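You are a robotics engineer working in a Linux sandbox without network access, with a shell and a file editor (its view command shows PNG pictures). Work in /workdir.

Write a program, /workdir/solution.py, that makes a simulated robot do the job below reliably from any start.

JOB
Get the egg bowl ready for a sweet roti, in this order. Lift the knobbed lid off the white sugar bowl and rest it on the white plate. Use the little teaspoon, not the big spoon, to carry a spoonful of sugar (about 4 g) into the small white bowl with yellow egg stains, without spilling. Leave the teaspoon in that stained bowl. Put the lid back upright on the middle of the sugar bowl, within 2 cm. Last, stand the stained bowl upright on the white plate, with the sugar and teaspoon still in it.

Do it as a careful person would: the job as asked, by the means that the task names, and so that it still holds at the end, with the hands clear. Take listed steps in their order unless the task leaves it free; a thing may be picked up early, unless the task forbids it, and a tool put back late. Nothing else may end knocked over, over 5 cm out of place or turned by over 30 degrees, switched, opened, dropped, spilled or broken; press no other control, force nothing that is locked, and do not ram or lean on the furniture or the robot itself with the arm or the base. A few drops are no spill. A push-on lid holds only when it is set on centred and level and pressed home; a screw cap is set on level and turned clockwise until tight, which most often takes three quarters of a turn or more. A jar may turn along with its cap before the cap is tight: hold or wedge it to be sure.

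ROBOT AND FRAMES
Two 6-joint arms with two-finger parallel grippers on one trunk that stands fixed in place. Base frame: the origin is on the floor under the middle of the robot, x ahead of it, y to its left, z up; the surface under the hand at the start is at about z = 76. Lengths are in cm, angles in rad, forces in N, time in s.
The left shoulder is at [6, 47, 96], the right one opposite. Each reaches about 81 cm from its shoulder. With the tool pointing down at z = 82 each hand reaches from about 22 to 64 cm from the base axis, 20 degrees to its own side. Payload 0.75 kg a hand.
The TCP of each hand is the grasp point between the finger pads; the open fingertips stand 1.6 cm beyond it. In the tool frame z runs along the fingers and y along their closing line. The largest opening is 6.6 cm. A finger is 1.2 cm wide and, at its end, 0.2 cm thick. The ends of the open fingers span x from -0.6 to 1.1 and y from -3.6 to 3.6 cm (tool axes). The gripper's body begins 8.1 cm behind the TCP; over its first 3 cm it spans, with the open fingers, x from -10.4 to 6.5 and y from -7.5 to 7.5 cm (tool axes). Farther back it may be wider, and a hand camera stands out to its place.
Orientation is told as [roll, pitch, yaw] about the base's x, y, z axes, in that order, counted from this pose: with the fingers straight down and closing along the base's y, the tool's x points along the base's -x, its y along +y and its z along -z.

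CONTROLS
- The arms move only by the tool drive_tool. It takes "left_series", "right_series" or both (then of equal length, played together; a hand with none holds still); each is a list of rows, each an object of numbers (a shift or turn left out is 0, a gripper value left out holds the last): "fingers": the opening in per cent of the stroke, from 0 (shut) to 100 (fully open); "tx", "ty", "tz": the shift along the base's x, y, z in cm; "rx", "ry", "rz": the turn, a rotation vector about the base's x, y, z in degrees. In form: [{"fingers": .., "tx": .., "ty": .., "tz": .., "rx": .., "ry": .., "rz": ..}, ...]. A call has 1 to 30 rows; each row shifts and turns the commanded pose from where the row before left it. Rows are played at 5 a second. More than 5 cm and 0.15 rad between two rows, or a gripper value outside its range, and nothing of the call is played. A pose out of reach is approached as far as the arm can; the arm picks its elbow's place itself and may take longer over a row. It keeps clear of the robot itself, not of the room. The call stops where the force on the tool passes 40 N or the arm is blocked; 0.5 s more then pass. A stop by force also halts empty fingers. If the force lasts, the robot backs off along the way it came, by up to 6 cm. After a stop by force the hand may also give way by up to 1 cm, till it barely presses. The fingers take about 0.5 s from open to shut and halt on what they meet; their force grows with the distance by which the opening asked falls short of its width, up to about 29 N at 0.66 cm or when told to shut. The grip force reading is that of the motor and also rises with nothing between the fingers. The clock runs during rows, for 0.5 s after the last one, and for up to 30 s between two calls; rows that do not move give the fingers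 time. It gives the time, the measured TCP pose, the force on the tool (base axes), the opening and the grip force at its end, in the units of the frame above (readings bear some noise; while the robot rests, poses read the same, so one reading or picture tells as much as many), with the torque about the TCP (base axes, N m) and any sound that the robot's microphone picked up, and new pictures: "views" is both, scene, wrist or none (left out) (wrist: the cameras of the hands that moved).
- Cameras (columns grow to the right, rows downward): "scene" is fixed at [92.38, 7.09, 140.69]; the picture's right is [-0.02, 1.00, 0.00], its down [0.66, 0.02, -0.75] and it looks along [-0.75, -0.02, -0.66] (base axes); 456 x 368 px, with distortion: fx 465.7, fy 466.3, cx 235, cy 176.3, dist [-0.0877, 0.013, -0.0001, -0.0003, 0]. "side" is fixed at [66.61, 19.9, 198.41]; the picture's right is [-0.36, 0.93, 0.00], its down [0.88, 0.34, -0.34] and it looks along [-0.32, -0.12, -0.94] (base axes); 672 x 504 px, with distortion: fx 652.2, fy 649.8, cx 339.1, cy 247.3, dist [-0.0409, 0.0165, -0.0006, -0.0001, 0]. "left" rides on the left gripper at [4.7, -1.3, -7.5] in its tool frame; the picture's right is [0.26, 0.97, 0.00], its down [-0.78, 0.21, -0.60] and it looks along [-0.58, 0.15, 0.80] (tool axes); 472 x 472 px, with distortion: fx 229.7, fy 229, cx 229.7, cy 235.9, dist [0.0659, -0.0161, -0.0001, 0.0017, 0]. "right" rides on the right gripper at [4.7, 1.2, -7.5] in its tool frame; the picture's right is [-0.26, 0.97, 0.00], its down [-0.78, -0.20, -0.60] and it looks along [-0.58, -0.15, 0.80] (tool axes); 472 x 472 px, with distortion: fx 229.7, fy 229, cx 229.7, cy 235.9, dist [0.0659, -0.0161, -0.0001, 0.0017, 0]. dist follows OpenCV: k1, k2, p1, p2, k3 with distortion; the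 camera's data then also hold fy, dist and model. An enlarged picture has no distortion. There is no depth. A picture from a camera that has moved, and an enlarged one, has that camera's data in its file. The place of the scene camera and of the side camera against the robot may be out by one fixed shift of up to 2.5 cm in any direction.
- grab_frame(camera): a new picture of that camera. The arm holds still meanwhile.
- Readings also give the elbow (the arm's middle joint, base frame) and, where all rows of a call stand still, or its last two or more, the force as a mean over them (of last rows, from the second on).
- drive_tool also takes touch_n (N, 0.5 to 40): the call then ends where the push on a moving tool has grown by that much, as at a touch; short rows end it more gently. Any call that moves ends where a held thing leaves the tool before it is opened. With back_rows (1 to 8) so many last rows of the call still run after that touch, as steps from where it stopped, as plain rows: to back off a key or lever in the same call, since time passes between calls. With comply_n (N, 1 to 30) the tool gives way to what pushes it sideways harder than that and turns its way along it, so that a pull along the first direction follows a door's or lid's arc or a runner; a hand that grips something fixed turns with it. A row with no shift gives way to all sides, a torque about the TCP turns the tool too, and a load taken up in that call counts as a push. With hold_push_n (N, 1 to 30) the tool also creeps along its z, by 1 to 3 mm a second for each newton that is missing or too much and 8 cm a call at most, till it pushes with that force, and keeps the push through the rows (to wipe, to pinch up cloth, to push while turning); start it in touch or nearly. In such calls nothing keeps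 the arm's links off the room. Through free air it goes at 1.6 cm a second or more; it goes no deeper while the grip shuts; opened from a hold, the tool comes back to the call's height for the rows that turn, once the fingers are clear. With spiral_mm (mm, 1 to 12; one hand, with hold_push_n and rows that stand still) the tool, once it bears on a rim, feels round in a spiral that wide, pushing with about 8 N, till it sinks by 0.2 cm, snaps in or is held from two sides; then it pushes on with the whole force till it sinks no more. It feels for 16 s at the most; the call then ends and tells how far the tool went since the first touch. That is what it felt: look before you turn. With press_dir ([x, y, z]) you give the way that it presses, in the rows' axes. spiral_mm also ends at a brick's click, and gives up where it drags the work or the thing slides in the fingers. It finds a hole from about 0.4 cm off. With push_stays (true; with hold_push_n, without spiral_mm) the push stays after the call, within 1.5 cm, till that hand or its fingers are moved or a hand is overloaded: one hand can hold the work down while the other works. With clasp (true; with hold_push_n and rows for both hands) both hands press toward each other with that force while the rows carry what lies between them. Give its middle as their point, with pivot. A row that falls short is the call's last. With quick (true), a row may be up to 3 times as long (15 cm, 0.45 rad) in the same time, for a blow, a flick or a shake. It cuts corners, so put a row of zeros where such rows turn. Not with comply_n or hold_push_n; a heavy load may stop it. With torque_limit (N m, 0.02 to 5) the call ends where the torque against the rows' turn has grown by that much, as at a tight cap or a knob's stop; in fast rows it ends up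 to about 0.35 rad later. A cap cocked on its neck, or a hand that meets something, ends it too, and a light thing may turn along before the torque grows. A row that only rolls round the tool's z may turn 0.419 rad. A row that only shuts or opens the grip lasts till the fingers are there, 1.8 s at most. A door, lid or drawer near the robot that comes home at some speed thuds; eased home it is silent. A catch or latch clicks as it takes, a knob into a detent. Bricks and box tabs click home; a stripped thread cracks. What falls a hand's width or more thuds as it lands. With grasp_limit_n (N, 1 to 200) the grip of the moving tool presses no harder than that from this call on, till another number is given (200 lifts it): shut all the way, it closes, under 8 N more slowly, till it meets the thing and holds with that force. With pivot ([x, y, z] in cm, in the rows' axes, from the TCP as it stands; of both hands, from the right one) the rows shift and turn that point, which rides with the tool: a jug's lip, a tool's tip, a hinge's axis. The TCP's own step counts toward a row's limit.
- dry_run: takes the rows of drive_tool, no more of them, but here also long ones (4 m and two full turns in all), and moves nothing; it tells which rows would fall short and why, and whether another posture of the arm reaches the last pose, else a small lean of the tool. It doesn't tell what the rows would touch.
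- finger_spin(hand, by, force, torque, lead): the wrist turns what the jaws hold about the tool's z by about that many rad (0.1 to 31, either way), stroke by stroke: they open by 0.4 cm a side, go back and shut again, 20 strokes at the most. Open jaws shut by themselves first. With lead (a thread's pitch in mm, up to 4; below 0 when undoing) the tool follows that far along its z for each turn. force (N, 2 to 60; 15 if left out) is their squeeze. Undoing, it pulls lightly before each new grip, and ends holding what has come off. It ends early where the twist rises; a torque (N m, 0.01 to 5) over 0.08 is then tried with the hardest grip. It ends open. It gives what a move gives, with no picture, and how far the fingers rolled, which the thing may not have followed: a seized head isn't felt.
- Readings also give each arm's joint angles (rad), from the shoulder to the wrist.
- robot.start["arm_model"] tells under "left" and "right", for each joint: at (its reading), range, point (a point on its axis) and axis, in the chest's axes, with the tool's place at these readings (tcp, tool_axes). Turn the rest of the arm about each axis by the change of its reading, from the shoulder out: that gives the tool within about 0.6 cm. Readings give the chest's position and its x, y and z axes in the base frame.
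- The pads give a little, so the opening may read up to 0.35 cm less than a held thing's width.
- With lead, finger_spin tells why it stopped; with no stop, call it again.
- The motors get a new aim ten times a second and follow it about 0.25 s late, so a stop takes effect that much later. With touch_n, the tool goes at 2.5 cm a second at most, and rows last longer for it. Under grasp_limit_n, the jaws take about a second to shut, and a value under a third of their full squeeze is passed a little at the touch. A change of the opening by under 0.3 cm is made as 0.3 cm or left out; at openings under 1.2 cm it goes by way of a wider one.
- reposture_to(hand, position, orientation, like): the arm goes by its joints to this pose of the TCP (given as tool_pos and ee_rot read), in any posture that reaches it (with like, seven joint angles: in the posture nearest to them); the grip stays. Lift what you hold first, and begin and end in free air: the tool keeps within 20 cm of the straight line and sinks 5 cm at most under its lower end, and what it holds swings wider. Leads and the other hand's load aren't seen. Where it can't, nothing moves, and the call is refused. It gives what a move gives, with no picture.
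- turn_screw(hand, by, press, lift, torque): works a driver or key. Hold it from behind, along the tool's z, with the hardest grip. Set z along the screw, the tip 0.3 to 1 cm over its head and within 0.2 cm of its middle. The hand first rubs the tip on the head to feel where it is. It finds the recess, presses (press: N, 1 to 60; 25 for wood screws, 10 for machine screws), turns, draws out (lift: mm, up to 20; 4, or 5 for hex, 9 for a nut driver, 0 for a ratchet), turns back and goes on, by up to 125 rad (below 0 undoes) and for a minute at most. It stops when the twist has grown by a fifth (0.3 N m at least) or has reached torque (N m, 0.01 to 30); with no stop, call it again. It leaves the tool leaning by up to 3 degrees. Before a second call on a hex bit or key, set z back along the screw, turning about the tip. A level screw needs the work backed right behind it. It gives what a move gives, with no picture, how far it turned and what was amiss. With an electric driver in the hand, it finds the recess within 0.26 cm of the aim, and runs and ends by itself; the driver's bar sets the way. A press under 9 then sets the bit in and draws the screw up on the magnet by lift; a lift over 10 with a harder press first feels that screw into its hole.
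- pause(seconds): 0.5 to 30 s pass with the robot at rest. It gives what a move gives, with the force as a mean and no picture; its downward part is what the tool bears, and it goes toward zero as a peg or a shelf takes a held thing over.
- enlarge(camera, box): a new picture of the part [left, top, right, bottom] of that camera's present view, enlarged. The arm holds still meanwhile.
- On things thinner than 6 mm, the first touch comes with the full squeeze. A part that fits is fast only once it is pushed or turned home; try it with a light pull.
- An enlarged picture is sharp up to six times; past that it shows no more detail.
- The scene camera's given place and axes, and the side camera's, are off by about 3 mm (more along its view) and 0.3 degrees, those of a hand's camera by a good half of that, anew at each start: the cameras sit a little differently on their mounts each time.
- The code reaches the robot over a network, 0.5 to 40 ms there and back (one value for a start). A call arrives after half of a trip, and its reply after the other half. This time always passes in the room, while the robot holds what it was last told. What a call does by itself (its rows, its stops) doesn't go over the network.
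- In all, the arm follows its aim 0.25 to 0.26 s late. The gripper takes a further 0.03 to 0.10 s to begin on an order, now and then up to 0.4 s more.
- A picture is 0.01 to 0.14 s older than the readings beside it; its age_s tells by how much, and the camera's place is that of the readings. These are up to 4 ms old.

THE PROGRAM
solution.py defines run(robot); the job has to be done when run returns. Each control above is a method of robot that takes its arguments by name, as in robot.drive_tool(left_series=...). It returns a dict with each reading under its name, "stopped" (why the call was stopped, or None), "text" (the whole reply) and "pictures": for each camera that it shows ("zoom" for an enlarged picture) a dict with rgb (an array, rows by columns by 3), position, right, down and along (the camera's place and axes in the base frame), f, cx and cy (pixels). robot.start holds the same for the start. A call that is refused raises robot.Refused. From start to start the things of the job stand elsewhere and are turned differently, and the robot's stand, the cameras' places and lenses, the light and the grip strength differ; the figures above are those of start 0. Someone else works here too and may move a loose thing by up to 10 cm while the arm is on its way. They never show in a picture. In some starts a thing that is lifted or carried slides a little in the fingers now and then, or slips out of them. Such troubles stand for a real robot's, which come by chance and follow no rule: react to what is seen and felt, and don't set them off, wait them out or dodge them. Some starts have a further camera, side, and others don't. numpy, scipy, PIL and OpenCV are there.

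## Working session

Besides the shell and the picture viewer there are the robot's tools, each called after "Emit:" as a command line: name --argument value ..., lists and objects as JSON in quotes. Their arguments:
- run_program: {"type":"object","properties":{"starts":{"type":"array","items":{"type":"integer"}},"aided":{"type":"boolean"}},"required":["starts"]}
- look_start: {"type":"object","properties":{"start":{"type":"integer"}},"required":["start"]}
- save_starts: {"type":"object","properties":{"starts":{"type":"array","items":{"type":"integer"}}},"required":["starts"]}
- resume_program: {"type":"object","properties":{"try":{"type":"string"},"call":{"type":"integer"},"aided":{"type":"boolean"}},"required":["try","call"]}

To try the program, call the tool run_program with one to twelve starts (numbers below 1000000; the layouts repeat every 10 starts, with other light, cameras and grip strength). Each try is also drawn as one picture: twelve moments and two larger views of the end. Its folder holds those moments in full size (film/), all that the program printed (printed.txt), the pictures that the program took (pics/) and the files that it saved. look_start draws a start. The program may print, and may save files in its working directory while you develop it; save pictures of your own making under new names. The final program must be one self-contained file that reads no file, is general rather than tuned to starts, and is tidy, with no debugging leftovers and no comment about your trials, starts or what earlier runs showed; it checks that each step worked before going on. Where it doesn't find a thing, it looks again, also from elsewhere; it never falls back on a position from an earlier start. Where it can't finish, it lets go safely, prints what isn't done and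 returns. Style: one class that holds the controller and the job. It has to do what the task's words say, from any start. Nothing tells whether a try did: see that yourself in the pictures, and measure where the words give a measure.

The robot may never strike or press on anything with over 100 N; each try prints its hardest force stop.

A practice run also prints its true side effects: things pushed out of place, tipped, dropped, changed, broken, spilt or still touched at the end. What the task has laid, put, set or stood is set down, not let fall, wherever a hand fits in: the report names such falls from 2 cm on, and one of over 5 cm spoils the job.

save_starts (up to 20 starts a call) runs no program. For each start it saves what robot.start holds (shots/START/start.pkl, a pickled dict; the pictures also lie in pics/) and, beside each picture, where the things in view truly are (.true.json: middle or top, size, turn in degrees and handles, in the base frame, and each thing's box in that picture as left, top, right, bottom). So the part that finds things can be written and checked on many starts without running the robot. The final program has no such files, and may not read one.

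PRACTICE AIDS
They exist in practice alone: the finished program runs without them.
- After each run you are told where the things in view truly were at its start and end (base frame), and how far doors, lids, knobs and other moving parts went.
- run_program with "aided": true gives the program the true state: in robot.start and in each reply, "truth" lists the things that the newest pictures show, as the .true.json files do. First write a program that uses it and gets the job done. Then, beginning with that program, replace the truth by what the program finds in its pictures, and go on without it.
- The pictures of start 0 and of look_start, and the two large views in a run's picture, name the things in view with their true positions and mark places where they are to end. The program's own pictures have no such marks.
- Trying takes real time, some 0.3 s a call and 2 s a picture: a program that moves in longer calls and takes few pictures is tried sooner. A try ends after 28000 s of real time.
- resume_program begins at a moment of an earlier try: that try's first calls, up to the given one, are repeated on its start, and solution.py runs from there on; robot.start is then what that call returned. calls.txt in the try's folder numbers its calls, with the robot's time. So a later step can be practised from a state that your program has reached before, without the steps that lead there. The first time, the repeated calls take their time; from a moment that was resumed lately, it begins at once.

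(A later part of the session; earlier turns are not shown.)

```bash
cd /workdir && cat dev.py sol_dev.py sumry.sh mc.py off.py ed.py
```

```text
import sys; sys.path.insert(0,'/workdir')
import core, pickle, time, json, traceback
from core import *
NAME={'pot':'sugar bowl','bowl':'small white bowl','plate':'used plate','spoon':'teaspoon','lid':'sugar bowl lid'}
MID={'pot':3.25,'bowl':3.05,'plate':1,'spoon':.7,'lid':7.6}
def overlay(job,view,names=None,scale=1):
    names=names or list(job.things); im=cv2.resize(view.image[...,::-1].astype(np.uint8),None,fx=scale,fy=scale,interpolation=cv2.INTER_CUBIC)
    if not names: return im
    line=job.outline(view,names,job.mean)
    if len(line.pixels):
        gap,worth,sight=job.find_edges(view,line,2)
        for u,g,w,s in zip(line.pixels,gap,worth,sight):
            if np.abs(u).max()<3000: cv2.circle(im,tuple(np.round(((u+.5)*scale-.5)*16).astype(int)),13,(255,0,0) if not s else (0,160,0) if w>.5 and abs(g)<1.2 else (0,0,255),-1,cv2.LINE_AA,4)
    return im
def fmt(a,n=2): return str([round(float(x),n) for x in np.ravel(a)]).replace(' ','')
class Dev(SweetRoti):
    depth=0; calls=0
    def __init__(s,robot,state=None):
        core.print=lambda *a:s.log("PRINT",*a); s.logf=open("log.txt","w"); s.npic=0; s.truth={}; s.lastfit=None
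        if state:
            base=pickle.load(open('/workdir/shots/0/start.pkl','rb'))
            robot.start=dict(robot.start); robot.start.setdefault('arm_model',base['arm_model']); robot.start['pictures']={}
        super().__init__(robot); s.note_truth(robot.start)
        if state: s.load(state)
    def log(s,*a): print('%6.1f'%s.now['t']+' '*s.depth,*a,file=s.logf,flush=True)
    def note_truth(s,o):
        for t in o.get('truth') or []: s.truth[t['name']]=t
    def errs(s):
        o=''
        for t in s.now.get('truth') or []:
            for n in s.things:
                if NAME[n]==t['name']: o+=' %s%s%s'%(n,fmt(s.where(n,(0,0,MID[n]))-t['centre'],1),'t%d/%d'%(round(np.degrees(np.arccos(min(1,s.frame(n)[2,2])))),t['tilt']) if t['tilt'] or s.frame(n)[2,2]<.9995 else '')
        for n in s.things:
            if n=='spoon' and s.frame(n)[2,2]>.5: o+=' r%d'%round(np.degrees(np.arctan2(*s.frame(n)[2,1:3])))
        return o
    def save(s,view,tag,names=None):
        s.npic+=1; cv2.imwrite('o%03d_%s.jpg'%(s.npic,tag),overlay(s,view,names,1.3 if view.camera in HANDS else 1))
    def view(s,camera,picture):
        v=super().view(camera,picture); v.truth=getattr(s,'lasttruth',None); return v
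    def fit(s,view,names,*a):
        f=s.lastfit=super().fit(view,names,*a); s.fits=getattr(s,'fits',[])+[f]; return f
    def accept(s,f): s.taken=f; super().accept(f)
    def observe(s,view):
        s.fits=[]; s.taken=None; s.note_truth(s.now); r=super().observe(view); s.save(view,view.camera); f=s.taken or (s.fits[0] if s.fits else None)
        s.log('obs',s.npic,view.camera,' '.join('%s%s %.2f/%d'%('' if n in r else '-',n,f.match[n],f.points[n]) for n in f.match if f.points[n]>0) if f else '','st %.1f n%d'%(f.strain,len(s.fits)) if f else '','|'+s.errs())
        return r
    def find(s,view,name,anywhere=False):
        s.fits=[]; r=super().find(view,name,anywhere); s.save(view,'find_'+name)
        s.log('FIND',s.npic,view.camera,name,r,' '.join('%.2f/%.1f'%(f.match[name],f.sight[name]) for f in s.fits if f),fmt(s.foot(name),1) if r else '',s.things[name].holder if r else '')
        return r
    def spoon_merit(s,view,size,point):
        n=len(s.fits); r=super().spoon_merit(view,size,point); del s.fits[n:]; s.log('  merit',view.camera,'BIG' if size[0,0]>1 else 'tea','%.2f'%r,fmt(point,1)); return r
    def candidates(s,*a):
        for t in super().candidates(*a): s.log('  cand %.2f %.2f'%(t.match,t.merit),fmt(t.pose[:3,3],1),t.holder); yield t
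    def go(s,hand,keys,*a,**k):
        t0=s.now['t']; super().go(hand,keys,*a,**k); g=s.forward(hand,keys[-1]); t=s.tool(hand)
        s.log('go',hand[0],fmt(g[:3,3],1),'err',fmt(t[:3,3]-g[:3,3]),'F',fmt(s.now[hand+'_wrist_force'],0),'w',s.now[hand+'_gripper_width'],'dt %.0f'%(s.now['t']-t0),s.inhand(hand))
    def inhand(s,hand):
        s.note_truth(s.now)
        return ''.join('IN'+fmt(apply(inverse(s.tool(hand)),t['centre']),1) for t in s.now.get('truth') or [] if hand in s.grips and NAME[s.grips[hand].name]==t['name'])
    def grip(s,hand,*a):
        w=super().grip(hand,*a); s.log('grip',hand[0],round(a[0],1),w); return w
    def look_at_spoon(s,vessel):
        r=super().look_at_spoon(vessel)
        s.cus=[]; g=s.graininess(); s.log('GRAIN',vessel,s.sugar,fmt(g,3),[v.camera for v in s.cus]); s.nl=getattr(s,'nl',0)+1
        pickle.dump([(vessel+'/'+s.sugar,v.camera,inverse(s.eye(v))@s.frame('spoon'),v.focal,v.centre,v.image.astype(np.uint8)) for v in s.cus],open('load%d.pkl'%s.nl,'wb'))
        return r
    def close_up(s,*a):
        v=super().close_up(*a); s.cus=getattr(s,'cus',[])[-3:]+([v] if v else []); return v
    def discover(s,view,name,anywhere=False):
        r=super().discover(view,name,anywhere)
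        return r
    KEEP=('just_seen','arms','things','mean','cov','grips','table_points','sugar','pouring_place')
    def dump(s,tag):
        d={k:getattr(s,k) for k in s.KEEP}
        d['fixed']=[SimpleNamespace(**{k:v for k,v in vars(w).items() if k in('camera','placed','focal','centre','dist')},shape=w.clear.shape) for w in s.fixed]
        pickle.dump(d,open('state_%s.pkl'%tag,'wb')); s.log('DUMP',tag)
    def load(s,f):
        for k,v in pickle.load(open(f,'rb')).items(): setattr(s,k,v)
        for w in s.fixed: w.clear=np.ones(w.shape)
def traced(name,dump=False):
    def f(s,*a,**k):
        s.log('>',name,*[fmt(x,1) if isinstance(x,np.ndarray) else fmt([y for y in x.args if not isinstance(y,str)]) if isinstance(x,partial) else x for x in a])
        if dump: s.nd=getattr(s,'nd',0)+1; s.dump('%02d%s'%(s.nd,name))
        s.depth+=1
        try:
            r=getattr(SweetRoti,name)(s,*a,**k)
            if name=='pick': s.log('HELD',a[1],s.inhand(a[0]))
            return r
        except Setback as e:
            if not getattr(e,'told',0): e.told=1; s.log('SETBACK',name,e)
            raise
        finally: s.depth-=1
    setattr(Dev,name,f)
for n in('pick','set_down','take_spoon','turn_spoon','lay_spoon','sight_in','regroup','put_aside','lower_and_open','check_result','take_back_bowl'):
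    if hasattr(SweetRoti,n): traced(n)
for n in('move','add_sugar','scoop','pour','serve'): traced(n,True)
import sys; sys.path.insert(0,'/workdir')
from dev import *
def run(robot):
    Dev(robot).run()
#!/bin/bash
# sumry.sh RUN : setbacks, late finds, grain values
for d in /workdir/runs/$1*; do echo "== $(basename $d) $(tail -1 $d/log.txt | cut -c1-7) $(grep -h GRAIN $d/log.txt | sed -E 's/.*GRAIN \w+ (\w)\w* (\[[^]]*\]).*/\1\2/; s/0\././g' | tr '\n' ' ')"; grep -h -E "SETBACK|FIND|PRINT Stop" $d/log.txt | awk '$1>16 || /SETBACK/' | sed -E 's/ +/ /g; s/([ -])0\./\1./g' | cut -c1-${W:-130} | head -${N:-6}; done
"""offline planning Monte-Carlo"""
from off import *
import sys
LAY={0:((43,-15),(49,-1.9),(35,.5),59,(38.9,25.7)),1:((48,-10),(54,3.1),(38.1,-.5),75,(45.2,27.2)),2:((43,-15),(49,-1.9),(33.5,-11.4),86,(36.1,25.2)),3:((43,-15),(49,-1.9),(32.7,-1.9),-124,(41.7,22)),4:((43,-20),(49,-6.9),(34.7,-15.9),-94,(35.1,12.2)),5:((43,-10),(49,3.1),(33.3,8.3),85,(39.5,32.4)),6:((43,-15),(49,-1.9),(32.3,-.3),86,(41.3,22.6)),7:((43,-15),(49,-1.9),(33.2,-2.1),125,(40,20.4)),8:((43,-15),(49,-1.9),(32.2,-8.3),-60,(40.7,16.3)),9:((43,-15),(49,-1.9),(33.6,-1.9),121,(36.8,21.5))}
class Stop(Exception): pass
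def world(n,rng=None,which=None):
    pot,bowl,sp,yaw,plate=LAY[n]; P={'pot':np.array(pot,float),'bowl':np.array(bowl,float),'plate':np.array(plate,float),'spoon':np.array(sp,float)}
    j=offline(None,0); j.log=lambda *a:None
    def place():
        for k in ('bowl','pot','plate'): j.put(k,shift(*P[k],TABLE),np.zeros(6))
        j.put('spoon',shift(*P['spoon'],TABLE)@turn(z=np.radians(yaw)),np.zeros(6)); j.put('lid',j.frame('pot'),np.zeros(6),'pot')
    d=np.zeros(2)
    if which:
        edge=pot[0]-14; P0=P[which].copy(); big=apply(shift(pot[0]+12.4,pot[1]+6.2,TABLE)@turn(z=.47),[(u,0,0) for u in range(-8,9)])[:,:2]; pan=np.array(pot)+[23,22.4]
        for _ in range(500):
            a=rng.uniform(0,6.283); d=rng.uniform(4,10)*np.array([np.cos(a),np.sin(a)]); P[which]=P0+d; place()
            pts=apply(j.frame(which),j.surfaces[which])[:,:2]
            if cKDTree(j.cloud(j.riders(which))[:,:2]).query(pts)[0].min()>1 and cKDTree(big).query(pts)[0].min()>2 and np.linalg.norm(pts-pan,axis=1).min()>10 and pts[pts[:,0].argmin(),0]>edge-(3 if which=='plate' else .5) and pts[:,1].min()>pot[1]-14: break
    place()
    j.confirm=lambda *a:True
    for k in ('bowl','pot','plate','spoon'): j.locate(k)
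    return j,d
def trial(j):
    o=[]
    def mv(name,sup):
        p=j.plan_move(name,sup)
        if p: o.append('%s>%s:%s'%(name[0],sup[:2],p[0][0]))
        else:
            p,spot=j.plan_relay(name); j.put(name,shift(*spot-[0,0,FOOT[name]]),np.zeros(6)); q=j.plan_move(name,sup)
            if not q: raise Setback('relay fails for '+name)
            o.append('%s>%s:%s+%s'%(name[0],sup[:2],p[0][0],q[0][0]))
        j.put(name,shift(*j.seat(sup)-[0,0,FOOT[name]]),np.zeros(6),sup)
    try:
        mv('lid','plate')
        g=j.plan_scoop_grasp()[0]
        if not g:
            goal,hand,grasp,*_=j.plan_staging(); o.append('turn:%s%s %s'%(hand[0],fmt(grasp.args,1),fmt([*goal[:2,3],np.degrees(bearing(goal[:,0]))],0)))
            j.put('spoon',goal,np.zeros(6)); g=j.plan_scoop_grasp()[0]
        held=inverse(g())@j.frame('spoon'); j.in_hand=lambda h:held; j.grips['right']=SimpleNamespace(name='spoon')
        path,fl=j.scoop_path(held); o.append('tilt%d flat%.2f'%(round(np.degrees(g.args[1])),fl))
        if path is None: raise Setback('no scoop')
        b=j.where('bowl'); hd=j.heading('right',b)
        q=j.solve('right',j.level('right',held,0,SPOON_TIP,b+apply(turn(z=hd),(2.3,0,9)))); j.joints=lambda h:q
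        keys,roll=j.plan_pour(); o.append('roll%d room%.2f'%(roll,min(j.room('right',k) for k in keys)))
        sp=j.laying(roll)[-1]@held; del j.joints; j.grips={}
        j.put('spoon',spoon_pose(b,bearing(sp[:,0]),*LEANS['bowl']),np.zeros(6),'bowl')
        mv('lid','pot'); mv('bowl','plate')
    except Setback as e: o.append('FAIL '+str(e))
    return ' '.join(o)
if __name__=='__main__':
    if len(sys.argv)==1:
        for n in range(10): t=time.time(); print(n,trial(world(n)[0]),'%.0fs'%(time.time()-t),flush=True)
    else:
        rng=np.random.default_rng(int(sys.argv[3]) if len(sys.argv)>3 else 0)
        for which in sys.argv[1].split(','):
            for i in range(int(sys.argv[2])):
                j,d=world(i%10,rng,which); t=time.time(); r=trial(j)
                if 'FAIL' in r or 'flat0.00' not in r or time.time()-t>8: print(which,i%10,fmt(d,0),r,'%.0fs'%(time.time()-t),flush=True)
from dev import *
from PIL import Image
class Fake:
    def __init__(s,n=0): s.start=pickle.load(open('/workdir/shots/%d/start.pkl'%n,'rb'))
def offline(state=None,n=0):
    import os; c=os.getcwd(); os.chdir('/tmp'); j=Dev(Fake(n),state and '/workdir/'+state); os.chdir(c); return j
def pic(f):
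    p=json.load(open(f.replace('.png','.json'))); p['rgb']=np.array(Image.open(f).convert('RGB')); return p
s=open('/workdir/core.py').read()
def rep(old,new,cnt=1):
    global s
    assert s.count(old)>=1,old
    assert cnt!=1 or s.count(old)==1,old
    s=s.replace(old,new)
def cut(a,b,new):
    global s
    assert s.count(a)==1,a
    i=s.index(a); j=s.index(b,i); s=s[:i]+new+s[j:]
def save(): open('/workdir/core.py','w').write(s)
```

```bash
cd /workdir && cp sol_dev.py solution.py && timeout 500 python3 mc.py 2>&1 | tail -12
```

```text
0 l>pl:l tilt42 flat0.00 roll-30 room0.65 l>po:l b>pl:l 1s
1 l>pl:l tilt42 flat0.00 roll-60 room0.42 l>po:l b>pl:l 1s
2 l>pl:l tilt42 flat0.00 roll-30 room0.65 l>po:l b>pl:l 1s
3 l>pl:l turn:r[-0.6,0.0,3.1,0.0] [38.0,-2.0,41.0] tilt42 flat0.00 roll-30 room0.65 l>po:l b>pl:l 4s
4 l>pl:r turn:r[-0.6,0.3,0.0,0.0] [38.0,-4.0,39.0] tilt42 flat0.00 roll-30 room0.74 l>po:r b>pl:r 5s
5 l>pl:l tilt42 flat0.00 roll-45 room0.54 l>po:l b>pl:l 1s
6 l>pl:l tilt42 flat0.00 roll-30 room0.65 l>po:l b>pl:l 1s
7 l>pl:l turn:r[-0.6,0.3,0.0,0.0] [38.0,3.0,43.0] tilt42 flat0.00 roll-30 room0.65 l>po:l b>pl:l 5s
8 l>pl:l turn:r[-0.6,0.3,0.0,0.0] [38.0,-2.0,41.0] tilt42 flat0.00 roll-30 room0.65 l>po:l b>pl:l 5s
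9 l>pl:l turn:r[-0.6,0.6,0.0,0.0] [39.0,2.0,41.0] tilt42 flat0.00 roll-30 room0.65 l>po:l b>pl:l 5s
```

Emit:
run_program --starts '[68,78,79,80,81,82,83,84]' --aided true

```text
start 68: the program ran to its end; ended at 302 s after 214 calls; force stops 0; side effects: none; picture: runs/036_start68/film.png
truly, at the start (base frame, cm): sugar bowl lid middle [43.0, -15.0, 83.6], turned 90.0 degrees; used plate middle [40.7, 16.3, 77.0], turned -5.0 degrees; teaspoon middle [32.2, -8.3, 76.7], turned -60.0 degrees; sugar bowl middle [43.0, -15.0, 79.2], turned 90.0 degrees; small white bowl middle [49.0, -1.9, 79.1], turned 90.0 degrees; steel spoon middle [55.4, -8.8, 76.7], turned 27.0 degrees; eggshell chip middle [52.0, 6.6, 76.2], turned 90.0 degrees; big-blistered roti middle [62.3, -33.2, 80.4]; square steel pan middle [66.0, 7.4, 81.0], turned 56.0 degrees
truly, at the end (base frame, cm): sugar bowl lid middle [42.9, -15.2, 83.6], turned 90.0 degrees; used plate middle [40.7, 16.3, 77.0], turned -5.0 degrees; teaspoon middle [43.2, 13.4, 81.5], turned 119.0 degrees; sugar bowl middle [43.0, -15.0, 79.2], turned 90.0 degrees; small white bowl middle [40.8, 16.2, 79.7], turned 98.0 degrees; dough ball middle [39.5, 49.1, 78.1]; dough ball middle [39.2, 57.6, 78.1]; dough ball middle [47.9, 49.5, 78.1]; dough tray middle [43.5, 58.0, 76.9], turned 92.0 degrees; gas knob middle [29.3, -49.3, 66.0], turned to 0.0 degrees (shut 0.0, open 150.0); dough ball middle [47.6, 58.0, 78.1]; dough ball middle [39.0, 66.2, 78.1]; big-blistered roti middle [62.3, -33.2, 80.4]; dough ball middle [47.4, 66.6, 78.1]; dark-freckled roti middle [61.7, -49.7, 80.3]
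truly, parts that move: gas knob turns from 0 (shut) to 150 (open) degrees: 0 at the start, 0 to 0 on the way, 0 at the end

start 78: the program ran to its end; ended at 254 s after 191 calls; force stops 0; side effects: none; picture: runs/036_start78/film.png
truly, at the start (base frame, cm): sugar bowl lid middle [43.0, -15.0, 83.6], turned 90.0 degrees; used plate middle [40.7, 16.3, 77.0], turned -5.0 degrees; teaspoon middle [32.2, -8.3, 76.7], turned -60.0 degrees; sugar bowl middle [43.0, -15.0, 79.2], turned 90.0 degrees; small white bowl middle [49.0, -1.9, 79.1], turned 90.0 degrees; eggshell chip middle [52.0, 6.6, 76.2], turned 90.0 degrees; big-blistered roti middle [62.3, -33.2, 80.4]; steel spoon middle [55.4, -8.8, 76.7], turned 27.0 degrees; square steel pan middle [66.0, 7.4, 81.0], turned 56.0 degrees; dough ball middle [39.5, 49.1, 78.1]; dark-freckled roti middle [61.7, -49.7, 80.3]
truly, at the end (base frame, cm): sugar bowl lid middle [43.1, -15.0, 83.6], turned 85.0 degrees; used plate middle [40.7, 16.3, 77.0], turned -5.0 degrees; teaspoon middle [42.9, 14.0, 81.4], turned 127.0 degrees; sugar bowl middle [43.1, -15.0, 79.2], turned 89.0 degrees; small white bowl middle [40.6, 16.3, 79.7], turned 98.0 degrees; dough ball middle [39.5, 49.1, 78.1]; dough ball middle [39.2, 57.6, 78.1]; dough ball middle [47.9, 49.5, 78.1]; dough tray middle [43.5, 58.0, 76.9], turned 92.0 degrees; gas knob middle [29.3, -49.3, 66.0], turned to 0.0 degrees (shut 0.0, open 150.0); dough ball middle [47.6, 58.0, 78.1]; dough ball middle [39.0, 66.2, 78.1]; dough ball middle [47.4, 66.6, 78.1]; big-blistered roti middle [62.3, -33.2, 80.4]; dark-freckled roti middle [61.7, -49.7, 80.3]
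truly, parts that move: gas knob turns from 0 (shut) to 150 (open) degrees: 0 at the start, 0 to 0 on the way, 0 at the end

start 79: the program ran to its end; ended at 287 s after 216 calls; force stops 0; side effects: none; picture: runs/036_start79/film.png
truly, at the start (base frame, cm): sugar bowl lid middle [43.0, -15.0, 83.6], turned 90.0 degrees; used plate middle [36.8, 21.5, 77.0], turned -95.0 degrees; teaspoon middle [33.6, -1.9, 76.7], turned 121.0 degrees; sugar bowl middle [43.0, -15.0, 79.2], turned 90.0 degrees; small white bowl middle [49.0, -1.9, 79.1], turned 90.0 degrees; eggshell chip middle [52.0, 6.6, 76.2], turned 90.0 degrees; big-blistered roti middle [62.3, -33.2, 80.4]; steel spoon middle [55.4, -8.8, 76.7], turned 27.0 degrees; square steel pan middle [66.0, 7.4, 81.0], turned 56.0 degrees; dough ball middle [39.5, 49.1, 78.1]
truly, at the end (base frame, cm): sugar bowl lid middle [43.1, -14.9, 83.6], turned 93.0 degrees; used plate middle [36.8, 21.5, 77.0], turned -95.0 degrees; teaspoon middle [39.4, 18.8, 81.5], turned 132.0 degrees; sugar bowl middle [43.0, -15.0, 79.2], turned 90.0 degrees; small white bowl middle [37.0, 21.4, 79.7], turned 101.0 degrees; dough ball middle [39.5, 49.1, 78.1]; dough ball middle [39.2, 57.6, 78.1]; dough ball middle [47.9, 49.5, 78.1]; dough tray middle [43.5, 58.0, 76.9], turned 92.0 degrees; dough ball middle [47.6, 58.0, 78.1]; gas knob middle [29.3, -49.3, 66.0], turned to 0.0 degrees (shut 0.0, open 150.0); dough ball middle [39.0, 66.2, 78.1]; dough ball middle [47.4, 66.6, 78.1]; big-blistered roti middle [62.3, -33.2, 80.4]; dark-freckled roti middle [61.7, -49.7, 80.3]
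truly, parts that move: gas knob turns from 0 (shut) to 150 (open) degrees: 0 at the start, 0 to 0 on the way, 0 at the end

start 80: the program ran to its end; ended at 255 s after 193 calls; force stops 0; side effects: none; picture: runs/036_start80/film.png
truly, at the start (base frame, cm): sugar bowl lid middle [43.0, -15.0, 83.6], turned 90.0 degrees; used plate middle [38.9, 25.7, 77.0], turned 125.0 degrees; teaspoon middle [35.0, 0.5, 76.7], turned 59.0 degrees; sugar bowl middle [43.0, -15.0, 79.2], turned 90.0 degrees; small white bowl middle [49.0, -1.9, 79.1], turned 90.0 degrees; eggshell chip middle [52.0, 6.6, 76.2], turned 90.0 degrees; square steel pan middle [66.0, 7.4, 81.0], turned 56.0 degrees; dough ball middle [39.5, 49.1, 78.1]; dough ball middle [47.9, 49.5, 78.1]; steel spoon middle [55.4, -8.8, 76.7], turned 27.0 degrees
truly, at the end (base frame, cm): sugar bowl lid middle [43.0, -15.1, 83.6], turned 89.0 degrees; used plate middle [38.9, 25.7, 77.0], turned 125.0 degrees; teaspoon middle [41.6, 23.5, 81.4], turned 141.0 degrees; sugar bowl middle [43.0, -15.1, 79.2], turned 91.0 degrees; small white bowl middle [39.1, 25.5, 79.7], turned 108.0 degrees; dough ball middle [39.5, 49.1, 78.1]; dough ball middle [39.2, 57.6, 78.1]; dough ball middle [47.9, 49.5, 78.1]; gas knob middle [29.3, -49.3, 66.0], turned to 0.0 degrees (shut 0.0, open 150.0); dough tray middle [43.5, 58.0, 76.9], turned 92.0 degrees; dough ball middle [47.6, 58.0, 78.1]; dough ball middle [39.0, 66.2, 78.1]; big-blistered roti middle [62.3, -33.2, 80.4]; dough ball middle [47.4, 66.6, 78.1]; dark-freckled roti middle [61.7, -49.7, 80.3]
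truly, parts that move: gas knob turns from 0 (shut) to 150 (open) degrees: 0 at the start, 0 to 0 on the way, 0 at the end

start 81: the program ran to its end; ended at 365 s after 265 calls; force stops 0; side effects: none; picture: runs/036_start81/film.png
truly, at the start (base frame, cm): sugar bowl lid middle [48.0, -10.0, 83.6], turned 90.0 degrees; used plate middle [45.2, 27.2, 77.0], turned 10.0 degrees; teaspoon middle [38.1, -0.5, 76.7], turned 75.0 degrees; sugar bowl middle [48.0, -10.0, 79.2], turned 90.0 degrees; small white bowl middle [54.0, 3.1, 79.1], turned 90.0 degrees; eggshell chip middle [57.0, 11.6, 76.2], turned 90.0 degrees
truly, at the end (base frame, cm): sugar bowl lid middle [48.1, -10.0, 83.6], turned 88.0 degrees; used plate middle [45.2, 27.2, 77.0], turned 10.0 degrees; teaspoon middle [47.6, 24.6, 81.4], turned 125.0 degrees; sugar bowl middle [48.0, -10.0, 79.2], turned 90.0 degrees; small white bowl middle [45.5, 27.1, 79.7], turned 105.0 degrees; dough ball middle [44.5, 54.2, 78.1]; gas knob middle [34.3, -44.2, 66.0], turned to 0.0 degrees (shut 0.0, open 150.0); dough ball middle [44.2, 62.6, 78.1]; dough ball middle [52.9, 54.5, 78.1]; dough tray middle [48.5, 63.0, 76.9], turned 92.0 degrees; dough ball middle [52.6, 63.0, 78.1]
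truly, parts that move: gas knob turns from 0 (shut) to 150 (open) degrees: 0 at the start, 0 to 0 on the way, 0 at the end

start 82: the program ran to its end; ended at 268 s after 198 calls; force stops 0; side effects: none; picture: runs/036_start82/film.png
truly, at the start (base frame, cm): sugar bowl lid middle [43.0, -15.0, 83.6], turned 90.0 degrees; used plate middle [36.1, 25.2, 77.0], turned -77.0 degrees; teaspoon middle [33.5, -11.4, 76.7], turned 86.0 degrees; sugar bowl middle [43.0, -15.0, 79.2], turned 90.0 degrees; small white bowl middle [49.0, -1.9, 79.1], turned 90.0 degrees; eggshell chip middle [52.0, 6.6, 76.2], turned 90.0 degrees; steel spoon middle [55.4, -8.8, 76.7], turned 27.0 degrees; square steel pan middle [66.0, 7.4, 81.0], turned 56.0 degrees; big-blistered roti middle [62.3, -33.2, 80.4]
truly, at the end (base frame, cm): sugar bowl lid middle [43.2, -15.3, 83.6], turned 84.0 degrees; used plate middle [36.1, 25.2, 77.0], turned -77.0 degrees; teaspoon middle [39.1, 23.8, 81.4], turned 148.0 degrees; sugar bowl middle [43.2, -15.2, 79.2], turned 89.0 degrees; small white bowl middle [36.1, 25.0, 79.7], turned 105.0 degrees; dough ball middle [39.5, 49.1, 78.1]; dough ball middle [39.2, 57.6, 78.1]; dough ball middle [47.9, 49.5, 78.1]; dough tray middle [43.5, 58.0, 76.9], turned 92.0 degrees; gas knob middle [29.3, -49.3, 66.0], turned to 0.0 degrees (shut 0.0, open 150.0); dough ball middle [47.6, 58.0, 78.1]; dough ball middle [39.0, 66.2, 78.1]; big-blistered roti middle [62.3, -33.2, 80.4]; dough ball middle [47.4, 66.6, 78.1]; dark-freckled roti middle [61.7, -49.7, 80.3]
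truly, parts that move: gas knob turns from 0 (shut) to 150 (open) degrees: 0 at the start, 0 to 0 on the way, 0 at the end

start 83: the program ran to its end; ended at 309 s after 227 calls; force stops 0; side effects: none; picture: runs/036_start83/film.png
truly, at the start (base frame, cm): sugar bowl lid middle [43.0, -15.0, 83.6], turned 90.0 degrees; used plate middle [41.7, 22.0, 77.0], turned 166.0 degrees; teaspoon middle [32.7, -1.9, 76.7], turned -124.0 degrees; sugar bowl middle [43.0, -15.0, 79.2], turned 90.0 degrees; small white bowl middle [49.0, -1.9, 79.1], turned 90.0 degrees; eggshell chip middle [52.0, 6.6, 76.2], turned 90.0 degrees; square steel pan middle [66.0, 7.4, 81.0], turned 56.0 degrees; steel spoon middle [55.4, -8.8, 76.7], turned 27.0 degrees; big-blistered roti middle [62.3, -33.2, 80.4]
truly, at the end (base frame, cm): sugar bowl lid middle [43.0, -15.1, 83.6], turned 92.0 degrees; used plate middle [41.7, 22.0, 77.0], turned 166.0 degrees; teaspoon middle [44.0, 19.0, 81.5], turned 127.0 degrees; sugar bowl middle [43.0, -15.0, 79.2], turned 90.0 degrees; small white bowl middle [41.9, 21.8, 79.7], turned 107.0 degrees; dough ball middle [39.5, 49.1, 78.1]; dough ball middle [39.2, 57.6, 78.1]; dough ball middle [47.9, 49.5, 78.1]; dough tray middle [43.5, 58.0, 76.9], turned 92.0 degrees; gas knob middle [29.3, -49.3, 66.0], turned to 0.0 degrees (shut 0.0, open 150.0); dough ball middle [47.6, 58.0, 78.1]; dough ball middle [39.0, 66.2, 78.1]; dough ball middle [47.4, 66.6, 78.1]; big-blistered roti middle [62.3, -33.2, 80.4]
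truly, parts that move: gas knob turns from 0 (shut) to 150 (open) degrees: 0 at the start, 0 to 0 on the way, 0 at the end

start 84: the program ran to its end; ended at 269 s after 193 calls; force stops 0; side effects: none; picture: runs/036_start84/film.png
truly, at the start (base frame, cm): sugar bowl lid middle [43.0, -20.0, 83.6], turned 90.0 degrees; used plate middle [35.1, 12.2, 77.0], turned -92.0 degrees; teaspoon middle [34.7, -15.9, 76.7], turned -94.0 degrees; sugar bowl middle [43.0, -20.0, 79.2], turned 90.0 degrees; small white bowl middle [49.0, -6.9, 79.1], turned 90.0 degrees; eggshell chip middle [52.0, 1.6, 76.2], turned 90.0 degrees; steel spoon middle [55.4, -13.8, 76.7], turned 27.0 degrees; big-blistered roti middle [62.3, -38.2, 80.4]
truly, at the end (base frame, cm): sugar bowl lid middle [43.0, -20.0, 83.6], turned 90.0 degrees; used plate middle [35.1, 12.2, 77.0], turned -92.0 degrees; teaspoon middle [34.7, -15.9, 76.7], turned -94.0 degrees; sugar bowl middle [43.0, -20.0, 79.2], turned 90.0 degrees; small white bowl middle [49.0, -6.9, 79.1], turned 90.0 degrees; gas knob middle [29.3, -54.3, 66.0], turned to 0.0 degrees (shut 0.0, open 150.0); big-blistered roti middle [62.3, -38.2, 80.4]
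truly, parts that move: gas knob turns from 0 (shut) to 150 (open) degrees: 0 at the start, 0 to 0 on the way, 0 at the end
```

```bash
cd /workdir && ./sumry.sh 036; head -70 runs/036_start84/log.txt | cut -c1-200; cat runs/036_start84/printed.txt
```

```text
== 036_start68  300.8  p[.017,.017] s[.125,.141] s[.125,.139] b[.002,.013] 
 200.5 FIND 55 scene spoon True .53/1.0 .55/1.0 .55/1.0 .52/1.0 .56/1.0 [51.9,-5.0,80.7] bowl
== 036_start78  253.2  p[.002,.016] s[.149] s[.127,.143] b[.003] 
== 036_start79  286.1  p[.015,.017] s[.105,.141] s[.107,.125] b[.008,.009] 
== 036_start80  253.8  p[.015,.014] s[.121,.127] s[.118,.124] b[.015,.003] 
== 036_start81  364.1  p[.019] s[.103,.131] s[.102,.12] b[.001] 
 81.8 FIND 31 scene spoon False .77/1.0 .31/0.8 .34/1.0 .17/1.0 
 81.8 FIND 33 side spoon False .51/1.0 .19/0.7 .30/1.0 .24/0.7 
 86.2 FIND 37 scene spoon False .74/0.9 .74/0.9 .35/1.0 .17/1.0 
 86.2 FIND 39 side spoon True .54/1.0 .29/1.0 .15/0.7 .18/0.7 [42.8,-8.2,76.0] None
 86.2 SETBACK pick the teaspoon is not where it was
 173.0 SETBACK pick the fingers missed the teaspoon
== 036_start82  266.9  p[.017,.017] s[.08,.107] s[.089,.119] b[.003,.014] 
 162.0 FIND 52 scene spoon True .47/1.0 .48/1.0 .27/1.0 .42/1.0 .60/1.0 [52.1,-3.7,81.1] bowl
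 218.7 FIND 67 scene pot True .92/1.0 .25/1.0 .35/1.0 .24/1.0 [43.1,-15.0,76.0] None
== 036_start83  308.0  p[.015] s[.117,.122] s[.126,.13] b[.049,.008] 
== 036_start84  268.9  
 34.4 FIND 18 scene pot False .29/1.0 .36/1.0 .23/0.8 .28/1.0 
 34.4 FIND 20 side pot False .44/1.0 .45/1.0 .36/0.5 .17/1.0 
 34.4 FIND 22 scene pot False .27/1.0 .31/1.0 .19/1.0 .20/0.9 
 34.4 FIND 24 scene plate True .84/1.0 .84/1.0 .84/1.0 .29/1.0 [35.1,10.6,76.0] None
 50.3 FIND 33 scene pot False .31/0.7 .25/1.0 .31/0.6 
 50.3 FIND 35 side pot False .52/0.4 .48/0.6 .69/0.1 
   7.0 go l [25.0,38.0,102.0] err [0.02,-0.09,0.01] F [10.0,-6.0,7.0] w 6.6 dt 7 
  11.1 go r [25.0,-38.0,102.0] err [0.11,0.08,-0.07] F [10.0,7.0,6.0] w 6.6 dt 4 
  11.1 obs 1 scene   |
  11.1   cand 0.94 0.77 [49.6,-9.4,76.0] None
  11.1 FIND 2 scene bowl True 0.94/0.5 0.54/0.5 0.50/0.7 0.50/0.6 [49.3,-8.8,76.0] None
  11.1 obs 3 scene bowl 0.95/72 st 0.3 n1 | bowl[0.2,-1.6,-0.0]
  11.1   cand 0.58 0.46 [33.1,18.7,76.0] None
  11.1 FIND 4 scene pot True 0.38/0.5 0.38/0.5 0.37/0.5 0.40/0.6 [34.5,16.6,76.0] None
  11.1 obs 5 scene bowl 0.97/69 lid 0.58/78 -pot 0.44/41 st 1.1 n1 | lid[-8.5,36.7,-0.0] pot[-8.5,36.6,0.1] bowl[0.0,-1.4,-0.0]
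  11.1 FIND 6 scene plate False 0.99/0.4 0.84/0.2  
  11.1 obs 7 side -lid 0.42/98 pot 0.53/134 st 3.2 n4 | lid[-7.4,34.1,0.0] pot[-8.1,34.4,0.1] bowl[0.5,-3.5,-0.0]
  11.1   cand 0.95 0.95 [34.4,14.6,76.0] None
  11.1   cand 0.94 0.94 [34.9,12.1,76.0] None
  11.1 FIND 8 side plate True 0.95/1.0 0.29/1.0 0.94/1.0 0.35/1.0 [34.4,14.6,76.0] None
  11.1 obs 9 scene bowl 0.92/66 lid 0.58/57 st 2.0 n2 | lid[-7.8,34.4,-0.1] plate[-1.0,2.8,-0.0] pot[-8.5,34.8,0.1] bowl[0.7,-3.6,-0.0]
  11.1 FIND 10 scene spoon False 0.42/0.2 0.30/0.5  
  11.1 obs 11 side -lid 0.41/97 -pot 0.44/132 plate 0.90/62 st 0.8 n2 | lid[-7.8,34.5,-0.0] plate[-1.1,2.8,-0.0] pot[-8.5,34.9,0.1] bowl[0.7,-3.6,-0.0]
  11.1   merit side BIG 1.05 [33.9,-13.4,76.0]
  11.1   cand 0.73 0.71 [33.8,-13.3,76.0] None
  11.1 FIND 12 side spoon True 0.73/1.0 0.21/1.0 0.16/1.0 0.25/1.0 [33.6,-13.1,76.0] None
  11.1 obs 13 scene bowl 0.84/32 lid 0.57/20 -plate 0.52/3 st 0.5 n1 | lid[-7.8,34.5,-0.0] plate[-1.1,2.8,-0.0] spoon[-1.1,2.8,0.0] pot[-8.5,34.8,0.1] bowl[0.7,-3.5,-0.0] r-1
  23.4 go r [31.7,-15.5,97.5] err [0.24,-0.13,0.03] F [-9.0,-13.0,-3.0] w 6.6 dt 12 
  23.4 obs 14 right bowl 0.79/113 st 2.2 n3 | lid[-7.7,35.7,-0.0] plate[-1.0,4.0,-0.0] spoon[-1.0,4.0,0.0] pot[-8.5,36.0,0.1] bowl[0.7,-2.2,-0.0] r-1
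  28.6 go r [25.0,-38.0,102.0] err [-0.04,-0.01,0.0] F [8.0,6.0,2.0] w 6.6 dt 5 
  34.4 go l [29.3,-3.8,95.1] err [-0.07,-0.08,0.17] F [-8.0,18.0,-2.0] w 6.6 dt 6 
  34.4 obs 15 left bowl 0.93/97 spoon 0.56/140 st 4.2 n2 | lid[-7.8,35.8,-0.1] plate[-1.1,4.1,-0.0] spoon[-0.3,1.2,-0.0]t6/0 pot[-8.6,36.1,0.1] bowl[0.4,-2.0,-0.1] r-6
  34.4   merit left tea 1.19 [34.3,-14.7,76.0]
  34.4   merit left BIG 0.96 [34.3,-14.7,76.0]
  34.4 obs 16 scene bowl 0.84/141 lid 0.52/101 -spoon 0.34/147 st 0.8 n4 | lid[-7.8,35.9,-0.1] plate[-1.1,4.2,-0.0] spoon[-0.2,1.2,-0.0]t7/0 pot[-8.6,36.3,0.1] bowl[0.4,-1.9,-0.0] r-7
  34.4 obs 17 scene bowl 0.77/62 lid 0.47/101 st 0.4 n4 | lid[-7.8,35.9,-0.1] plate[-1.1,4.2,-0.0] spoon[-0.2,1.2,-0.0]t7/0 pot[-8.6,36.3,0.1] bowl[0.4,-1.8,-0.0] r-7
  34.4 FIND 18 scene pot False 0.29/1.0 0.36/1.0 0.23/0.8 0.28/1.0  
  34.4 obs 19 side -lid 0.36/96 -pot 0.43/133 plate 0.92/72 st 0.6 n2 | lid[-7.9,35.9,-0.1] plate[-1.1,4.2,-0.0] spoon[-0.2,1.2,-0.0]t7/0 pot[-8.6,36.3,0.1] bowl[0.4,-1.8,-0.0] r-7
  34.4 FIND 20 side pot False 0.44/1.0 0.45/1.0 0.36/0.5 0.17/1.0  
  34.4 obs 21 scene bowl 0.84/140 lid 0.52/101 -spoon 0.35/147 st 0.5 n3 | lid[-7.9,35.9,-0.1] plate[-1.1,4.2,-0.0] spoon[-0.2,1.3,-0.0]t8/0 pot[-8.6,36.3,0.1] bowl[0.4,-1.8,-0.0] r-7
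  34.4 FIND 22 scene pot False 0.27/1.0 0.31/1.0 0.19/1.0 0.20/0.9  
  34.4 obs 23 scene bowl 0.79/59 -lid 0.45/101 st 0.2 n3 | lid[-7.9,35.9,-0.1] plate[-1.1,4.2,-0.0] spoon[-0.2,1.3,-0.0]t8/0 pot[-8.6,36.3,0.1] bowl[0.4,-1.8,-0.0] r-8
  34.4   cand 0.84 0.84 [35.2,10.8,76.0] None
  34.4   cand 0.84 0.84 [35.7,10.6,76.0] None
  34.4   cand 0.84 0.84 [35.7,9.3,76.0] None
  34.4 FIND 24 scene plate True 0.84/1.0 0.84/1.0 0.84/1.0 0.29/1.0 [35.1,10.6,76.0] None
  34.4 > move lid plate
  34.4 DUMP 01move
  34.4  obs 25 scene bowl 0.83/106 -lid 0.44/99 plate 0.81/63 -spoon 0.39/87 st 0.6 n3 | lid[-7.8,35.9,-0.2] plate[0.1,-1.6,0.0] spoon[-0.1,1.4,-0.0]t8/0 pot[-8.6,36.3,0.0] bowl[0.4,-1.7,-0.0] r-8
  34.4  obs 26 scene bowl 0.81/123 lid 0.49/99 plate 0.74/63 -spoon 0.33/132 st 0.4 n3 | lid[-7.8,35.9,-0.2] plate[0.1,-1.6,0.0] spoon[-0.1,1.4,-0.0]t8/0 pot[-8.6,36.3,0.0] bowl[0.3,-1.7,-0.0] r-8
  34.4  > pick left lid [0.49] 0.0
  34.4   > sight_in left
  44.8   go l [34.2,17.0,95.9] err [0.0,0.05,-0.02] F [10.0,-12.0,0.0] w 6.6 dt 10 
  44.8   obs 27 left bowl 0.72/96 -pot 0.51/13 spoon 0.44/139 st 3.4 n5 | lid[-7.8,35.8,-0.1] plate[0.1,-1.8,0.0] spoon[-0.0,0.3,-0.0]t11/0 pot[-8.6,36.2,0.1] bowl[0.4,-1.8,-0.0] r-11
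  44.8   obs 28 scene bowl 0.92/85 lid 0.48/101 plate 0.81/62 st 0.3 n3 | lid[-7.8,35.8,-0.1] plate[0.1,-1.7,0.0] spoon[-0.0,0.3,-0.0]t11/0 pot[-8.6,36.2,0.0] bowl[0.4,-1.8,-0.1] r-11
  44.8   obs 29 scene bowl 0.92/76 lid 0.46/101 plate 0.85/61 st 0.2 n3 | lid[-7.8,35.8,-0.1] plate[0.1,-1.7,0.0] spoon[-0.0,0.3,-0.0]t11/0 pot[-8.6,36.2,0.0] bowl[0.4,-1.8,-0.1] r-11
  48.2   grip l 4.0 4.0
  50.3   go l [33.9,17.2,88.8] err [-0.02,-0.02,0.08] F [1.0,-2.0,8.0] w 4.0 dt 2 
  50.3   obs 30 left bowl 0.82/56 st 0.2 n4 | lid[-7.8,35.8,-0.1] plate[0.1,-1.7,0.0] spoon[-0.0,0.3,-0.0]t11/0 pot[-8.6,36.2,0.0] bowl[0.3,-1.8,-0.1] r-11
  50.3   obs 31 scene bowl 0.84/111 lid 0.55/45 plate 0.70/33 st 0.4 n3 | lid[-7.8,35.8,-0.1] plate[0.1,-1.7,0.0] spoon[-0.0,0.3,-0.0]t11/0 pot[-8.6,36.2,0.0] bowl[0.3,-1.8,-0.1] r-11
  50.3   obs 32 scene bowl 0.81/62 lid 0.55/45 plate 0.81/33 st 0.3 n3 | lid[-7.8,35.8,-0.2] plate[0.1,-1.7,0.0] spoon[-0.0,0.3,-0.0]t11/0 pot[-8.6,36.2,0.0] bowl[0.3,-1.8,-0.1] r-11
  50.3   FIND 33 scene pot False 0.31/0.7 0.25/1.0 0.31/0.6  
  50.3   obs 34 side -lid 0.39/34 -pot 0.41/45 -plate 0.09/54 st 0.5 n2 | lid[-7.8,35.8,-0.2] plate[0.1,-1.7,0.0] spoon[-0.0,0.3,-0.0]t11/0 pot[-8.6,36.2,0.0] bowl[0.3,-1.8,-0.1] r-11
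  50.3   FIND 35 side pot False 0.52/0.4 0.48/0.6 0.69/0.1  
  50.3   obs 36 left bowl 0.82/57 st 0.1 n3 | lid[-7.9,35.8,-0.2] plate[0.1,-1.7,0.0] spoon[-0.0,0.3,-0.0]t11/0 pot[-8.6,36.2,0.0] bowl[0.3,-1.8,-0.1] r-11
  50.3   FIND 37 left pot False 0.34/0.9 0.31/0.9 0.23/0.9 0.35/0.9  
  57.0   go l [34.6,16.4,86.6] err [0.13,-0.0,0.08] F [-9.0,10.0,4.0] w 4.0 dt 7 
  57.0   obs 38 left bowl 0.77/51 st 1.1 n4 | lid[-7.9,35.8,-0.2] plate[0.0,-1.7,0.0] spoon[-0.0,0.4,-0.0]t11/0 pot[-8.6,36.2,0.0] bowl[0.3,-1.7,-0.1] r-11
  57.0   obs 39 scene bowl 0.88/98 lid 0.51/30 plate 0.71/31 st 0.4 n3 | lid[-7.9,35.8,-0.2] plate[0.0,-1.7,0.0] spoon[-0.0,0.4,-0.0]t11/0 pot[-8.6,36.2,0.0] bowl[0.3,-1.7,-0.1] r-11
  57.0   obs 40 scene bowl 0.80/62 lid 0.50/30 plate 0.82/31 st 0.2 n3 | lid[-7.9,35.9,-0.2] plate[0.0,-1.7,0.0] spoon[-0.0,0.4,-0.0]t11/0 pot[-8.6,36.2,0.0] bowl[0.3,-1.7,-0.1] r-11
  57.0   FIND 41 scene pot False 0.36/0.7 0.42/0.6 0.30/0.7 0.26/0.9  
  57.0   obs 42 side -lid 0.18/18 -pot 0.28/28 -plate 0.11/53 st 0.4 n2 | lid[-7.9,35.9,-0.2] plate[0.0,-1.7,0.0] spoon[-0.0,0.4,-0.0]t11/0 pot[-8.6,36.2,0.0] bowl[0.3,-1.7,-0.1] r-11
  57.0   obs 43 left bowl 0.79/51 st 0.4 n4 | lid[-7.9,35.9,-0.2] plate[-0.0,-1.7,0.0] spoon[-0.1,0.4,-0.0]t11/0 pot[-8.7,36.2,0.0] bowl[0.3,-1.7,-0.1] r-11
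  57.0   FIND 44 left pot False 0.42/0.8 0.43/0.8 0.41/0.8 0.27/0.8  
  63.3   go l [35.0,15.9,85.2] err [0.1,-0.08,0.12] F [-9.0,8.0,5.0] w 4.0 dt 6 
  65.0   grip l 0 0.0
```

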